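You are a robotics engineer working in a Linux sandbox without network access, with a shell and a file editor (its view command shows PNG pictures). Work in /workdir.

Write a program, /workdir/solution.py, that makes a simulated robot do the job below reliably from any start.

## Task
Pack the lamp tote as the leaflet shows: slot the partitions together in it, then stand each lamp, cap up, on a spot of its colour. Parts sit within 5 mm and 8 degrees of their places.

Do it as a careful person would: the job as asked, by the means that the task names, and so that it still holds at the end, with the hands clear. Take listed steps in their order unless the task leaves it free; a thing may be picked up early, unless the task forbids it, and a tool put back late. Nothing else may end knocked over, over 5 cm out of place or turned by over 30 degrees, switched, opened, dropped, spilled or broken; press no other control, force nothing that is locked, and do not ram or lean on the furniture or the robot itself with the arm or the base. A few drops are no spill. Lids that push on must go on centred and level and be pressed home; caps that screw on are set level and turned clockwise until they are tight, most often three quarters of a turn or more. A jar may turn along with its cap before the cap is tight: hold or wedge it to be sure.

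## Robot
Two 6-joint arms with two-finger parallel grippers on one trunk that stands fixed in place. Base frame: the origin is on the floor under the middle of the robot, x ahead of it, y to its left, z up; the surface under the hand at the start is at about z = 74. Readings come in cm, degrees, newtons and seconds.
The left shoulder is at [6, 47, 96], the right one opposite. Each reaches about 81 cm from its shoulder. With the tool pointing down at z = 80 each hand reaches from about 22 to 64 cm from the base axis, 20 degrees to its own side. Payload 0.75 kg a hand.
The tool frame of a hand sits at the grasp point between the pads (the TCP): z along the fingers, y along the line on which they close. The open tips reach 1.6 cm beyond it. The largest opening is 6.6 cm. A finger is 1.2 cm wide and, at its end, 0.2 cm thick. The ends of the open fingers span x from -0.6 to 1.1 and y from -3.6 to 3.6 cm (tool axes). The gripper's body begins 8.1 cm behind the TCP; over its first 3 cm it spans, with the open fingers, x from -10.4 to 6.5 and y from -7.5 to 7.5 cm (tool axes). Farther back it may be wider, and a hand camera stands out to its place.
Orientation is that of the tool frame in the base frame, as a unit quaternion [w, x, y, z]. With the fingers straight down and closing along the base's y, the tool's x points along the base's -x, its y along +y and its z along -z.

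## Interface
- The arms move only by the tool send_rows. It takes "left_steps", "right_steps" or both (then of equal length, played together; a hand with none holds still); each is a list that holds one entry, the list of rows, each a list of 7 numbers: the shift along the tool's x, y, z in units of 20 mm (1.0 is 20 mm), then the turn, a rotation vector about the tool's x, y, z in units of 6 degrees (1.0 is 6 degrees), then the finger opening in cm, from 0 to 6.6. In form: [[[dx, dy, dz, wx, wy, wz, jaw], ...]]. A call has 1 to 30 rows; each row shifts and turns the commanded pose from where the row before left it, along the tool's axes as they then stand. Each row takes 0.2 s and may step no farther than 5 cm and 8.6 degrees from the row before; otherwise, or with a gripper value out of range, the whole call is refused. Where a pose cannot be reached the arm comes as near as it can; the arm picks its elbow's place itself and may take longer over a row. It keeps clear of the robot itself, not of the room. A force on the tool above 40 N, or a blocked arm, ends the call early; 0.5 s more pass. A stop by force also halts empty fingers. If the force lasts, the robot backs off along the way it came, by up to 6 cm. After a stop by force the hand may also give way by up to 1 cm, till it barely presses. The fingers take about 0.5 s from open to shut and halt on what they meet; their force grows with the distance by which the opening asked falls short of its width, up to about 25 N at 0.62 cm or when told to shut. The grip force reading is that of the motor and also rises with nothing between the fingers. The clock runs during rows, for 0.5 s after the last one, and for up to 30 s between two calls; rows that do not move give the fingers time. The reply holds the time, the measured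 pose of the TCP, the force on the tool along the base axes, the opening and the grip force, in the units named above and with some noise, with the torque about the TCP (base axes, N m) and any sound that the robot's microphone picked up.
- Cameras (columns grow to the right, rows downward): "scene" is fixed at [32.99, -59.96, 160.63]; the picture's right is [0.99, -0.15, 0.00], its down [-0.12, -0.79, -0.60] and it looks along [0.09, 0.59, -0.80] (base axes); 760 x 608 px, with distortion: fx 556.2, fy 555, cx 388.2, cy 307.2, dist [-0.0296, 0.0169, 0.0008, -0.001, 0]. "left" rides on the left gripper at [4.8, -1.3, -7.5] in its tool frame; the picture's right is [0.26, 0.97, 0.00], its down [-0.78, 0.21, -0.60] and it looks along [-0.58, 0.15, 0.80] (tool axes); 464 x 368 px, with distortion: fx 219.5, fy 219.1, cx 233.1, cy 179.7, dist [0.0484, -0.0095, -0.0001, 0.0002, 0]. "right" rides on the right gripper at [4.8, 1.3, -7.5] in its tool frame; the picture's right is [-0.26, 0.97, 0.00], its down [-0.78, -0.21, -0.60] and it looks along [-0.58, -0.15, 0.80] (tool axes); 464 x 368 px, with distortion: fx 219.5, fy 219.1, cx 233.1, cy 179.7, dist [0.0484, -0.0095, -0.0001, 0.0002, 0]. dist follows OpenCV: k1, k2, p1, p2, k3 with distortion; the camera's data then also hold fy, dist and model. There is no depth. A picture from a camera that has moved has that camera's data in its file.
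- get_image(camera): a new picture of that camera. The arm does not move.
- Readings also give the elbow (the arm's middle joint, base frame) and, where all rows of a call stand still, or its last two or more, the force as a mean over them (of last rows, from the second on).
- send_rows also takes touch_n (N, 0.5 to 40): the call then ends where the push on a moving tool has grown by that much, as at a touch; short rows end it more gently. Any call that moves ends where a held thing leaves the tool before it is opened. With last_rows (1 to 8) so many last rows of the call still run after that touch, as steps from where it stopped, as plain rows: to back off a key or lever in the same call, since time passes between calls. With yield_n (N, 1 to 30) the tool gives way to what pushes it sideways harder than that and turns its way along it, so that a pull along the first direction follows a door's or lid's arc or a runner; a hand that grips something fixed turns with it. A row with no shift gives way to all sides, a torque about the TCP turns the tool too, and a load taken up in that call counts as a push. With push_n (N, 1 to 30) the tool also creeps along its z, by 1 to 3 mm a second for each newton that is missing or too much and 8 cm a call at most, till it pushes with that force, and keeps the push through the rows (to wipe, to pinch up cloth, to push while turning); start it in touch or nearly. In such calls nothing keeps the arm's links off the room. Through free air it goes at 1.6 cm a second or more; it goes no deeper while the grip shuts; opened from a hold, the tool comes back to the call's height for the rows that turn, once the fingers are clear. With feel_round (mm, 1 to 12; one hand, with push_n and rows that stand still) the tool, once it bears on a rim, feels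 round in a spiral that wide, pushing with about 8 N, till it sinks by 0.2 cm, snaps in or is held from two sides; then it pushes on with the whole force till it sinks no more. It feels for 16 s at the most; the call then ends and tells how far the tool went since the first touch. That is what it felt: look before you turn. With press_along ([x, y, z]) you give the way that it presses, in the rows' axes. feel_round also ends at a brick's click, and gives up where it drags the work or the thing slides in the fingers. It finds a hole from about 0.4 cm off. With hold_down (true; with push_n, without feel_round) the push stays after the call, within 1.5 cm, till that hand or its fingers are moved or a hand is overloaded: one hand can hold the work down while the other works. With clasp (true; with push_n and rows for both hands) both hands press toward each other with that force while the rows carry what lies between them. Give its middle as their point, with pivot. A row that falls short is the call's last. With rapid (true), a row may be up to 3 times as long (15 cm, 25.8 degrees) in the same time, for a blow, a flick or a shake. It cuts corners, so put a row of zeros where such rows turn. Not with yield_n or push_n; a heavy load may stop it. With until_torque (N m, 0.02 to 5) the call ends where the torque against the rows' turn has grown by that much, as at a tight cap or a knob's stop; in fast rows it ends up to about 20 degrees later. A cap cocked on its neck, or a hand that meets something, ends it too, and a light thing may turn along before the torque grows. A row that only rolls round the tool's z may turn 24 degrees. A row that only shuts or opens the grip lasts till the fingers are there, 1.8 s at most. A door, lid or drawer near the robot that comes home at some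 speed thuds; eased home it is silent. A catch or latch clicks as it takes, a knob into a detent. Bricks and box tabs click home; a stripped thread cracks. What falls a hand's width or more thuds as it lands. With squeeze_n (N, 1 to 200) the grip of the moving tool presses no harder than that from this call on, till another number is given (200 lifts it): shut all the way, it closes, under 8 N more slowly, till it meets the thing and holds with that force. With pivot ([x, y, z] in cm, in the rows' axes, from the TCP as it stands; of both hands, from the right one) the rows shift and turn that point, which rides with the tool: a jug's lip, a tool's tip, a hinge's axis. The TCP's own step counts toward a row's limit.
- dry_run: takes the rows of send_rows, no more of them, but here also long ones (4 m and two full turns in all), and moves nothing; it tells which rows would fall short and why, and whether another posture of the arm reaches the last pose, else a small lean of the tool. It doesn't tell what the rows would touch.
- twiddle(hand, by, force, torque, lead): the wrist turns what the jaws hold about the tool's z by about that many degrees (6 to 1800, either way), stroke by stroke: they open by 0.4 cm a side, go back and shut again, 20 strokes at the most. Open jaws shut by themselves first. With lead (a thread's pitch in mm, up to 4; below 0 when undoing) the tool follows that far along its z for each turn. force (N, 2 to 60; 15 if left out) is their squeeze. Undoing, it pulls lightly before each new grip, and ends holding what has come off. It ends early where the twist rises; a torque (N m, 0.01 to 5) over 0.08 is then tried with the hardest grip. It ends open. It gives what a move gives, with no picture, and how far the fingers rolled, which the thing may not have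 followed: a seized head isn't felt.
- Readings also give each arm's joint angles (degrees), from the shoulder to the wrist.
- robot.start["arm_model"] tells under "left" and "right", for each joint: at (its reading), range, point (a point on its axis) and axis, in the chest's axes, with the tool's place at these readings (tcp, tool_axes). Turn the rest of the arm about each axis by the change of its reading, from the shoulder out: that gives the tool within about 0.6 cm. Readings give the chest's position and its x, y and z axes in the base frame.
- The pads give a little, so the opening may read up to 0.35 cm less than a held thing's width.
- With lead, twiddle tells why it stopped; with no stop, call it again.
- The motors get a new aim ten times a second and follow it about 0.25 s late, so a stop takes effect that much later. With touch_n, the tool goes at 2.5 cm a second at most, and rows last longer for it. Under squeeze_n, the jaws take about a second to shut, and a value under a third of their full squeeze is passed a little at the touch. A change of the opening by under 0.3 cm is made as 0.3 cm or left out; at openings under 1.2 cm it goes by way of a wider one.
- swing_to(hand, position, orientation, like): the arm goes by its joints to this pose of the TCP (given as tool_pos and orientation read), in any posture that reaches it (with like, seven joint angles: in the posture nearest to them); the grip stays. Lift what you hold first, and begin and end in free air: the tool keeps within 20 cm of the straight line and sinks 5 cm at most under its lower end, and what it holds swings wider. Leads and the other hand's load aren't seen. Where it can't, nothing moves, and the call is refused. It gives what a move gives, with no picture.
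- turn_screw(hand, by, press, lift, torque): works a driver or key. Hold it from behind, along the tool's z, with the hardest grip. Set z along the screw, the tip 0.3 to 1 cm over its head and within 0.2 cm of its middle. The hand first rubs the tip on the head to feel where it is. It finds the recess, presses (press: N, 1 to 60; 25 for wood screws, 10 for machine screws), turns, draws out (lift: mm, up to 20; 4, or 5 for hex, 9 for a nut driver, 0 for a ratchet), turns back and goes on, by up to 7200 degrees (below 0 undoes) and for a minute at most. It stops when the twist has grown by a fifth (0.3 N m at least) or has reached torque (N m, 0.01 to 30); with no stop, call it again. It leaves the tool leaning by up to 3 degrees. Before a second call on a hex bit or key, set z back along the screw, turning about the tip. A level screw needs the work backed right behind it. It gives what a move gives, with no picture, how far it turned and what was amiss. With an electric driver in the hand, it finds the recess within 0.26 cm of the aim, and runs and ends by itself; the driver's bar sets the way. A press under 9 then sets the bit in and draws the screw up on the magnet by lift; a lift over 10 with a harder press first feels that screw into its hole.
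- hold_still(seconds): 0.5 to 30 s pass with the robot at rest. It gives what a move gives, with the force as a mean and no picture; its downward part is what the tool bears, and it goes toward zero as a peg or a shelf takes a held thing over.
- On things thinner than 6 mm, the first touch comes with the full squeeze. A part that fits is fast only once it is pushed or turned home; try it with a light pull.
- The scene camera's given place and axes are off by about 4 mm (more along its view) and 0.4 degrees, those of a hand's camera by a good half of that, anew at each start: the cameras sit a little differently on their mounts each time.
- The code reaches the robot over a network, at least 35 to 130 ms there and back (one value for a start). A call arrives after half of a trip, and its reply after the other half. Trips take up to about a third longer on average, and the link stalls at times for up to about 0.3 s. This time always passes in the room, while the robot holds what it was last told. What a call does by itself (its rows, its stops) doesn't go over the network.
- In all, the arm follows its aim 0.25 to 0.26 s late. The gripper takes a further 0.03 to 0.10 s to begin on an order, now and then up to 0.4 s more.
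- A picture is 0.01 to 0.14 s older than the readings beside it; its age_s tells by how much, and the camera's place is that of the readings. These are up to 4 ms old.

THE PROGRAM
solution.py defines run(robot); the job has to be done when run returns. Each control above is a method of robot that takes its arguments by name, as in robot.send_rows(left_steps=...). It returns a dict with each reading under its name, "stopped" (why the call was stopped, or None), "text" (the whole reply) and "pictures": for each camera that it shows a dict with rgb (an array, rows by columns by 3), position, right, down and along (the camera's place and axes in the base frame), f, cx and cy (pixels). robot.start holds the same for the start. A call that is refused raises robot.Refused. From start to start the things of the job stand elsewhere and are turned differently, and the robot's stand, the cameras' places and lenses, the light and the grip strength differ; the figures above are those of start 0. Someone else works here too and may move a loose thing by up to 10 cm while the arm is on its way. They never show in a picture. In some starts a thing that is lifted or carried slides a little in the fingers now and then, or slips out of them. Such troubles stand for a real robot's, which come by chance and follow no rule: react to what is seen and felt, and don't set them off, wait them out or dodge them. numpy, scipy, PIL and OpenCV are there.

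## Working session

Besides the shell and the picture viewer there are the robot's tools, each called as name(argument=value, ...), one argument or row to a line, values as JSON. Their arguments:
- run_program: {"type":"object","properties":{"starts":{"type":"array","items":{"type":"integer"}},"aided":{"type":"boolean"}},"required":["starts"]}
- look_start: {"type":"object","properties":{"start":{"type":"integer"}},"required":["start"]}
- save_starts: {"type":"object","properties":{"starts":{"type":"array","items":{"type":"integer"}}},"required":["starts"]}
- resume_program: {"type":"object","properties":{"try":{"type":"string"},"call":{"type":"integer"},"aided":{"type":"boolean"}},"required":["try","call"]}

Start 0 reads:
clock: 0.0
left_tool_pos: [39.0, 30.37, 101.13]
left_orientation: [-0.004, 0.001, 1.0, 0.002]
left_contact_force: [-0.5, -0.3, 0.8]
left_wrist_torque: [0.03, 0.05, 0.0]
left_gripper_width: 6.59
left_finger_force: 0.0
left_joint angles: [26.7, 2.9, 0.0, 95.8, 0.0, 81.8, 26.6]
left_elbow: [12.7, 43.59, 125.7]
right_tool_pos: [27.76, -8.42, 107.12]
right_orientation: [-0.003, -0.002, 1.0, -0.005]
right_contact_force: [-0.3, -0.7, -0.2]
right_wrist_torque: [-0.04, -0.01, 0.02]
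right_gripper_width: 6.59
right_finger_force: 0.1
right_joint angles: [60.6, 17.8, 0.0, 63.8, 0.1, 99.1, 60.3]
right_elbow: [13.31, -34.1, 122.7]
chest position: [-0.01, 0.0, 95.98]
chest axes: [[1.0, -0.0002, 0.0], [0.0002, 1.0, 0.0], [0.0, 0.0, 1.0]]
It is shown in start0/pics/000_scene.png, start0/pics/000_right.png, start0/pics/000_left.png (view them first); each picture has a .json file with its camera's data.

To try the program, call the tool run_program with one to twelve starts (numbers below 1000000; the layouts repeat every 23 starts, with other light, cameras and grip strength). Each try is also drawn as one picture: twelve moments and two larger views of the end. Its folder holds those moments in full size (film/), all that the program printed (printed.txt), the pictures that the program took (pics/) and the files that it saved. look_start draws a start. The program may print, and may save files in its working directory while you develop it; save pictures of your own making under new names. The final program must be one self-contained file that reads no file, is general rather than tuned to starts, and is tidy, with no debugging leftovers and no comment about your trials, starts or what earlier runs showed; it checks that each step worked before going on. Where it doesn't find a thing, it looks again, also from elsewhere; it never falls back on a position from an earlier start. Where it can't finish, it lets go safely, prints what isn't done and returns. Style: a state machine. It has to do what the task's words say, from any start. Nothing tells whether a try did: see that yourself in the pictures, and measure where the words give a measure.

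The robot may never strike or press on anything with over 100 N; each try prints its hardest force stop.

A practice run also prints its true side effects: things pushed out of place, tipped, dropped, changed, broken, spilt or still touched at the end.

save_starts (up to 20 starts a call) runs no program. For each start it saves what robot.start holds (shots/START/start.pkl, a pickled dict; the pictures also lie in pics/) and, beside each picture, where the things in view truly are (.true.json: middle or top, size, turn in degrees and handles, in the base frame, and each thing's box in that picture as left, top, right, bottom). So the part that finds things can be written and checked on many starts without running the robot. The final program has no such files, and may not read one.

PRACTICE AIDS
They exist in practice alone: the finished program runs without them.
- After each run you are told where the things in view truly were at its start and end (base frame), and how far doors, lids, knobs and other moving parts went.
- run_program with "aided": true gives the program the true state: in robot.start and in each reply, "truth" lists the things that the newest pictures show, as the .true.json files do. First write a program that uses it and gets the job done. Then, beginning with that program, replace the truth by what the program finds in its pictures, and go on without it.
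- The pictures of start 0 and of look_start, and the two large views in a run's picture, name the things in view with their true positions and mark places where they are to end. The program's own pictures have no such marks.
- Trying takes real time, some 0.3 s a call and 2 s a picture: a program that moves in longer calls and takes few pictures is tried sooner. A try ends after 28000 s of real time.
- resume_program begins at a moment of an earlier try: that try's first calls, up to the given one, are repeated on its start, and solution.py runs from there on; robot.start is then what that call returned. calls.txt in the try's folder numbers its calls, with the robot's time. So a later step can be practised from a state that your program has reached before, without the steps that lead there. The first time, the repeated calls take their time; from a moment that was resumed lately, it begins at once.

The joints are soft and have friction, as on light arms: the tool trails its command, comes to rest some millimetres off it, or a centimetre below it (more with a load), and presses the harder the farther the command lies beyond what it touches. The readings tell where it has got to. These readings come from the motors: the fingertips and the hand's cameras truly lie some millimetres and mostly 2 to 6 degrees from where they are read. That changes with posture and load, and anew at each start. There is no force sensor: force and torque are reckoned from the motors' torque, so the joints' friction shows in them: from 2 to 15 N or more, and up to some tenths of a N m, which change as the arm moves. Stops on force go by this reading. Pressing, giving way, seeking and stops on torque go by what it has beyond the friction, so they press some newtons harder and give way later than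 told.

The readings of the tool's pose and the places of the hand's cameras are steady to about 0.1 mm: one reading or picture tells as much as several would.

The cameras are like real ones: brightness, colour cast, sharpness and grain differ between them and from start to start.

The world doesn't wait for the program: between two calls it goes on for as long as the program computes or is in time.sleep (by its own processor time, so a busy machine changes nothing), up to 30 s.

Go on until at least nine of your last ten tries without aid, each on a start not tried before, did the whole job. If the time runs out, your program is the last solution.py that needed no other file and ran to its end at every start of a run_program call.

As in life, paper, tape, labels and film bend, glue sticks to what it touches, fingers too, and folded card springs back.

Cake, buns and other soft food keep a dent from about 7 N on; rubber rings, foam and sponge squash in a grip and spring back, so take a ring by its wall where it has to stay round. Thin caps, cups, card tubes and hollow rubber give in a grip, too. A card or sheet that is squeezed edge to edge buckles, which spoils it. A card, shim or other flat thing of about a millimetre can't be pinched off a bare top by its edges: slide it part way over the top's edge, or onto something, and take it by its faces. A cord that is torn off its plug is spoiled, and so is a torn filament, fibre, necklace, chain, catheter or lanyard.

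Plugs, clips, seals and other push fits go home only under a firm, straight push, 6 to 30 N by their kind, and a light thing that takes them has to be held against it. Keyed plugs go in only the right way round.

```bash
cd /workdir; ls -laR . | head -50; nproc; free -g; python3 -c "import cv2, scipy, numpy; print(cv2.__version__, scipy.__version__, numpy.__version__)"; cat start0/pics/*.json
```

```text
.:
total 16
drwxr-xr-x  4 agent agent 4096 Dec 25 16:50 .
drwxr-xr-x 22 root  root  4096 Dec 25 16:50 ..
drwxr-xr-x  2 agent agent 4096 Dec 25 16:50 pics
drwxr-xr-x  3 agent agent 4096 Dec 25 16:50 start0

./pics:
total 8
drwxr-xr-x 2 agent agent 4096 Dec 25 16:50 .
drwxr-xr-x 4 agent agent 4096 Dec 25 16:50 ..

./start0:
total 12
drwxr-xr-x 3 agent agent 4096 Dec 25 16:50 .
drwxr-xr-x 4 agent agent 4096 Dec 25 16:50 ..
drwxr-xr-x 2 agent agent 4096 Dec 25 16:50 pics

./start0/pics:
total 1020
drwxr-xr-x 2 agent agent   4096 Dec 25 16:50 .
drwxr-xr-x 3 agent agent   4096 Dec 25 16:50 ..
-rw-r--r-- 1 agent agent    272 Jan  1  1970 000_left.json
-rw-r--r-- 1 agent agent 251227 Jan  1  1970 000_left.png
-rw-r--r-- 1 agent agent    276 Jan  1  1970 000_right.json
-rw-r--r-- 1 agent agent 212570 Jan  1  1970 000_right.png
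-rw-r--r-- 1 agent agent    275 Jan  1  1970 000_scene.json
-rw-r--r-- 1 agent agent 555747 Jan  1  1970 000_scene.png
2
               total        used        free      shared  buff/cache   available
Mem:               3           0           3           0           0           3
Swap:              0           0           0
4.12.0 1.16.1 2.3.5
{"position": [34.27, 29.02, 108.62], "right": [-0.2556, 0.9668, 0.006], "down": [0.7801, 0.2026, 0.592], "along": [0.5712, 0.156, -0.8059], "f": 219.5, "cx": 233.1, "cy": 179.7, "fy": 219.1, "dist": [0.0484, -0.0095, -0.0001, 0.0002, 0], "model": "radial", "age_s": 0.052}{"position": [23.06, -7.19, 114.67], "right": [0.2526, 0.9675, -0.0113], "down": [0.7803, -0.1968, 0.5935], "along": [0.572, -0.1588, -0.8047], "f": 219.5, "cx": 233.1, "cy": 179.7, "fy": 219.1, "dist": [0.0484, -0.0095, -0.0001, 0.0002, 0], "model": "radial", "age_s": 0.024}{"position": [32.99, -59.96, 160.63], "right": [0.9888, -0.1492, 0.0], "down": [-0.1195, -0.7915, -0.5994], "along": [0.0894, 0.5927, -0.8005], "f": 556.2, "cx": 388.2, "cy": 307.2, "fy": 555.0, "dist": [-0.0296, 0.0169, 0.0008, -0.001, 0], "model": "radial", "age_s": 0.029}
```

View /workdir/start0/pics/000_scene.png

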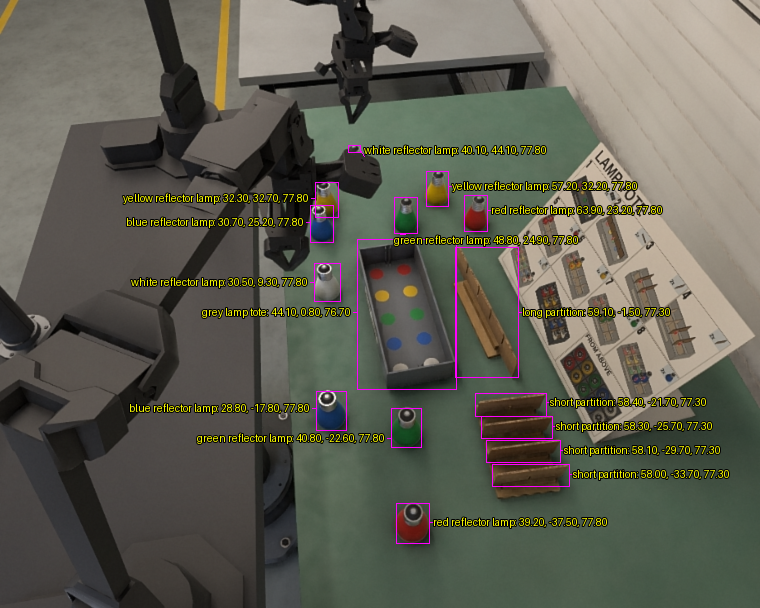

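View /workdir/start0/pics/000_right.png

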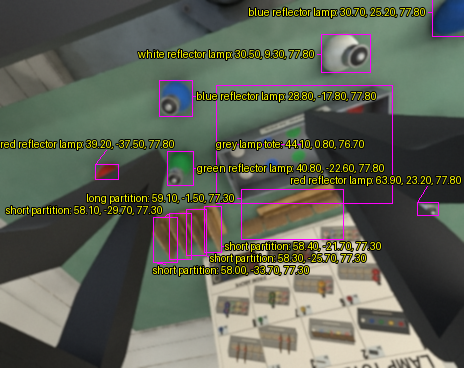

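View /workdir/start0/pics/000_left.png

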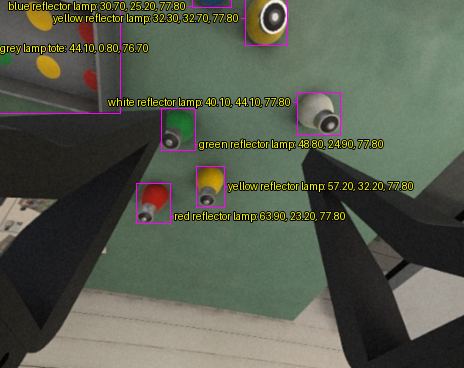

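save_starts(
  starts=[0,1,2,3,4,5,6,7,8,9,10,11],
)

```text
shots/0: start.pkl, pics/000_scene.true.json, pics/000_right.true.json, pics/000_left.true.json
shots/1: start.pkl, pics/000_scene.true.json, pics/000_right.true.json, pics/000_left.true.json
shots/2: start.pkl, pics/000_scene.true.json, pics/000_right.true.json, pics/000_left.true.json
shots/3: start.pkl, pics/000_scene.true.json, pics/000_right.true.json, pics/000_left.true.json
shots/4: start.pkl, pics/000_scene.true.json, pics/000_right.true.json, pics/000_left.true.json
shots/5: start.pkl, pics/000_scene.true.json, pics/000_right.true.json, pics/000_left.true.json
shots/6: start.pkl, pics/000_scene.true.json, pics/000_right.true.json, pics/000_left.true.json
shots/7: start.pkl, pics/000_scene.true.json, pics/000_right.true.json, pics/000_left.true.json
shots/8: start.pkl, pics/000_scene.true.json, pics/000_right.true.json, pics/000_left.true.json
shots/9: start.pkl, pics/000_scene.true.json, pics/000_right.true.json, pics/000_left.true.json
shots/10: start.pkl, pics/000_scene.true.json, pics/000_right.true.json, pics/000_left.true.json
shots/11: start.pkl, pics/000_scene.true.json, pics/000_right.true.json, pics/000_left.true.json
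```

save_starts(
  starts=[12,13,14,15,16,17,18,19,20,21,22],
)

```text
shots/12: start.pkl, pics/000_scene.true.json, pics/000_right.true.json, pics/000_left.true.json
shots/13: start.pkl, pics/000_scene.true.json, pics/000_right.true.json, pics/000_left.true.json
shots/14: start.pkl, pics/000_scene.true.json, pics/000_right.true.json, pics/000_left.true.json
shots/15: start.pkl, pics/000_scene.true.json, pics/000_right.true.json, pics/000_left.true.json
shots/16: start.pkl, pics/000_scene.true.json, pics/000_right.true.json, pics/000_left.true.json
shots/17: start.pkl, pics/000_scene.true.json, pics/000_right.true.json, pics/000_left.true.json
shots/18: start.pkl, pics/000_scene.true.json, pics/000_right.true.json, pics/000_left.true.json
shots/19: start.pkl, pics/000_scene.true.json, pics/000_right.true.json, pics/000_left.true.json
shots/20: start.pkl, pics/000_scene.true.json, pics/000_right.true.json, pics/000_left.true.json
shots/21: start.pkl, pics/000_scene.true.json, pics/000_right.true.json, pics/000_left.true.json
shots/22: start.pkl, pics/000_scene.true.json, pics/000_right.true.json, pics/000_left.true.json
```

```bash
cd /workdir; ls shots/0/pics; cat shots/0/pics/000_scene.true.json; python3 -c "
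import pickle
s=pickle.load(open('shots/0/start.pkl','rb'))
for k,v in s.items():
    if k=='pictures':
        for c,p in v.items():
            print(c,{a:(b.shape if a=='rgb' else b) for a,b in p.items()})
    else: print(k,':',v)
"
```

```text
000_left.json
000_left.png
000_left.true.json
000_right.json
000_right.png
000_right.true.json
000_scene.json
000_scene.png
000_scene.true.json
{"time_s": 0.0, "things": [{"name": "grey lamp tote", "centre": [44.1, 0.8, 76.7], "size": [29.1, 12.0, 5.4], "yaw": -87.0, "tilt": 0, "foot_top_z": [74.0, 79.4], "box": [357, 239, 456, 389]}, {"name": "long partition", "centre": [59.1, -1.5, 77.3], "size": [28.0, 0.3, 5.0], "yaw": -82.0, "tilt": 0, "foot_top_z": [74.8, 79.8], "box": [455, 247, 518, 377]}, {"name": "short partition", "centre": [58.4, -21.7, 77.3], "size": [11.0, 0.3, 5.0], "yaw": -1.0, "tilt": 0, "foot_top_z": [74.8, 79.8], "box": [475, 393, 546, 416]}, {"name": "short partition", "centre": [58.3, -25.7, 77.3], "size": [11.0, 0.3, 5.0], "yaw": -1.0, "tilt": 0, "foot_top_z": [74.8, 79.8], "box": [481, 416, 552, 438]}, {"name": "short partition", "centre": [58.1, -29.7, 77.3], "size": [11.0, 0.3, 5.0], "yaw": -1.0, "tilt": 0, "foot_top_z": [74.8, 79.8], "box": [486, 440, 560, 462]}, {"name": "short partition", "centre": [58.0, -33.7, 77.3], "size": [11.0, 0.3, 5.0], "yaw": -1.0, "tilt": 0, "foot_top_z": [74.8, 79.8], "box": [492, 464, 569, 486]}, {"name": "red reflector lamp", "centre": [63.9, 23.2, 77.8], "size": [5.0, 5.0, 7.7], "yaw": -118.0, "tilt": 0, "foot_top_z": [74.0, 81.7], "box": [464, 195, 487, 231]}, {"name": "red reflector lamp", "centre": [39.2, -37.5, 77.8], "size": [5.0, 5.0, 7.7], "yaw": 31.0, "tilt": 0, "foot_top_z": [74.0, 81.7], "box": [396, 503, 429, 543]}, {"name": "yellow reflector lamp", "centre":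 [32.3, 32.7, 77.8], "size": [5.0, 5.0, 7.7], "yaw": -89.0, "tilt": 0, "foot_top_z": [74.0, 81.7], "box": [315, 182, 338, 217]}, {"name": "yellow reflector lamp", "centre": [57.2, 32.2, 77.8], "size": [5.0, 5.0, 7.7], "yaw": 77.0, "tilt": 0, "foot_top_z": [74.0, 81.7], "box": [426, 171, 448, 206]}, {"name": "green reflector lamp", "centre": [40.8, -22.6, 77.8], "size": [5.0, 5.0, 7.7], "yaw": -12.0, "tilt": 0, "foot_top_z": [74.0, 81.7], "box": [391, 408, 421, 447]}, {"name": "green reflector lamp", "centre": [48.8, 24.9, 77.8], "size": [5.0, 5.0, 7.7], "yaw": -42.0, "tilt": 0, "foot_top_z": [74.0, 81.7], "box": [394, 197, 417, 233]}, {"name": "blue reflector lamp", "centre": [30.7, 25.2, 77.8], "size": [5.0, 5.0, 7.7], "yaw": 18.0, "tilt": 0, "foot_top_z": [74.0, 81.7], "box": [310, 205, 333, 242]}, {"name": "blue reflector lamp", "centre": [28.8, -17.8, 77.8], "size": [5.0, 5.0, 7.7], "yaw": 33.0, "tilt": 0, "foot_top_z": [74.0, 81.7], "box": [316, 391, 346, 430]}, {"name": "white reflector lamp", "centre": [40.1, 44.1, 77.8], "size": [5.0, 5.0, 7.7], "yaw": 73.0, "tilt": 0, "foot_top_z": [74.0, 81.7], "box": [348, 145, 360, 152]}, {"name": "white reflector lamp", "centre": [30.5, 9.3, 77.8], "size": [5.0, 5.0, 7.7], "yaw": -66.0, "tilt": 0, "foot_top_z": [74.0, 81.7], "box": [314, 263, 340, 301]}]}stopped : None
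text : clock: 0.0
left_tool_pos: [39.0, 30.37, 101.13]
left_orientation: [-0.004, 0.001, 1.0, 0.002]
left_contact_force: [-0.5, -0.3, 0.8]
left_wrist_torque: [0.03, 0.05, 0.0]
left_gripper_width: 6.59
left_finger_force: 0.0
left_joint angles: [26.7, 2.9, 0.0, 95.8, 0.0, 81.8, 26.6]
left_elbow: [12.7, 43.59, 125.7]
right_tool_pos: [27.76, -8.42, 107.12]
right_orientation: [-0.003, -0.002, 1.0, -0.005]
right_contact_force: [-0.3, -0.7, -0.2]
right_wrist_torque: [-0.04, -0.01, 0.02]
right_gripper_width: 6.59
right_finger_force: 0.1
right_joint angles: [60.6, 17.8, 0.0, 63.8, 0.1, 99.1, 60.3]
right_elbow: [13.31, -34.1, 122.7]
chest position: [-0.01, 0.0, 95.98]
chest axes: [[1.0, -0.0002, 0.0], [0.0002, 1.0, 0.0], [0.0, 0.0, 1.0]]
clock : 0.0
left_tool_pos : [39.0, 30.37, 101.13]
left_orientation : [-0.004, 0.001, 1.0, 0.002]
left_contact_force : [-0.5, -0.3, 0.8]
left_wrist_torque : [0.03, 0.05, 0.0]
left_gripper_width : 6.59
left_finger_force : 0.0
left_joint angles : [26.7, 2.9, 0.0, 95.8, 0.0, 81.8, 26.6]
left_elbow : [12.7, 43.59, 125.7]
right_tool_pos : [27.76, -8.42, 107.12]
right_orientation : [-0.003, -0.002, 1.0, -0.005]
right_contact_force : [-0.3, -0.7, -0.2]
right_wrist_torque : [-0.04, -0.01, 0.02]
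right_gripper_width : 6.59
right_finger_force : 0.1
right_joint angles : [60.6, 17.8, 0.0, 63.8, 0.1, 99.1, 60.3]
right_elbow : [13.31, -34.1, 122.7]
chest position : [-0.01, 0.0, 95.98]
chest axes : [[1.0, -0.0002, 0.0], [0.0002, 1.0, 0.0], [0.0, 0.0, 1.0]]
scene {'position': array([ 32.99, -59.96, 160.63]), 'right': array([ 0.9888, -0.1492,  0.    ]), 'down': array([-0.1195, -0.7915, -0.5994]), 'along': array([ 0.0894,  0.5927, -0.8005]), 'f': 556.2, 'cx': 388.2, 'cy': 307.2, 'fy': 555.0, 'dist': array([-0.0296,  0.0169,  0.0008, -0.001 ,  0.    ]), 'model': 'radial', 'age_s': 0.029, 'rgb': (608, 760, 3)}
right {'position': array([ 23.06,  -7.19, 114.67]), 'right': array([ 0.2526,  0.9675, -0.0113]), 'down': array([ 0.7803, -0.1968,  0.5935]), 'along': array([ 0.572 , -0.1588, -0.8047]), 'f': 219.5, 'cx': 233.1, 'cy': 179.7, 'fy': 219.1, 'dist': array([ 0.0484, -0.0095, -0.0001,  0.0002,  0.    ]), 'model': 'radial', 'age_s': 0.024, 'rgb': (368, 464, 3)}
left {'position': array([ 34.27,  29.02, 108.62]), 'right': array([-0.2556,  0.9668,  0.006 ]), 'down': array([0.7801, 0.2026, 0.592 ]), 'along': array([ 0.5712,  0.156 , -0.8059]), 'f': 219.5, 'cx': 233.1, 'cy': 179.7, 'fy': 219.1, 'dist': array([ 0.0484, -0.0095, -0.0001,  0.0002,  0.    ]), 'model': 'radial', 'age_s': 0.052, 'rgb': (368, 464, 3)}
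arm_model : {'left': {'at': [26.72, 2.91, 0.0, 95.82, 0.03, 81.76, 26.62], 'range': [[-175.0, 175.0], [-104.0, 70.0], [0.0, 0.0], [2.0, 178.0], [-175.0, 175.0], [-105.0, 126.0], [-175.0, 175.0]], 'point': [[6.0, 47.0, -4.8], [6.0, 47.0, 0.0], [6.0, 47.0, 0.0], [12.67, 43.64, 29.66], [30.33, 34.75, 26.63], [39.16, 30.31, 25.11], [39.07, 30.34, 14.63]], 'axis': [[0.0, 0.0, -1.0], [0.4497, 0.8932, 0.0], [0.0, 0.0, 0.0], [0.4497, 0.8932, 0.0], [-0.8828, 0.4445, 0.1517], [0.4496, 0.8932, -0.0005], [0.0078, -0.0033, 1.0]], 'slides': [False, False, False, False, False, False, False], 'tcp': [39.01, 30.37, 5.13], 'tool_axes': [[-1.0, 0.0009, 0.007], [0.001, 1.0, 0.0033], [-0.007, 0.0033, -1.0]]}, 'right': {'at': [60.55, 17.85, 0.0, 63.82, 0.07, 99.08, 60.35], 'range': [[-175.0, 175.0], [-104.0, 70.0], [0.0, 0.0], [2.0, 178.0], [-175.0, 175.0], [-105.0, 126.0], [-175.0, 175.0]], 'point': [[6.0, -47.0, -4.81], [6.0, -47.0, 0.0], [6.0, -47.0, 0.0], [13.31, -34.06, 26.73], [23.04, -16.83, 29.63], [27.9, -8.21, 31.08], [27.82, -8.32, 20.61]], 'axis': [[0.0, 0.0, 1.0], [-0.8708, 0.4916, 0.0], [0.0, 0.0, 0.0], [-0.8708, 0.4916, 0.0], [0.4865, 0.8616, 0.1449], [-0.8709, 0.4915, 0.0011], [-0.0074, -0.0108, -0.9999]], 'slides': [False, False, False, False, False, False, False], 'tcp': [27.76, -8.43, 11.11], 'tool_axes': [[-1.0, -0.0029, 0.0066], [-0.003, 0.9999, -0.0108], [-0.0066, -0.0108, -0.9999]]}}
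```

```bash
cd /workdir; mkdir -p tmp; python3 -c "
import cv2, numpy as np
im=cv2.imread('shots/0/pics/000_scene.png')
cv2.imwrite('tmp/a.png',cv2.resize(im[130:460,480:760],None,fx=4,fy=4,interpolation=cv2.INTER_CUBIC))
cv2.imwrite('tmp/b.png',cv2.resize(im[160:560,290:590],None,fx=3.4,fy=3.4,interpolation=cv2.INTER_CUBIC))
for k in range(2):
  ims=[cv2.imread(f'shots/{i}/pics/000_scene.png') for i in range(k*12,min(23,k*12+12))]
  ims=[cv2.resize(i,None,fx=0.66,fy=0.66,interpolation=cv2.INTER_AREA) for i in ims]
  while len(ims)<12: ims.append(ims[0]*0)
  cv2.imwrite(f'tmp/m{k}.png',np.vstack([np.hstack(ims[r*4:r*4+4]) for r in range(3)]))
"
```

```text
(no output)
```

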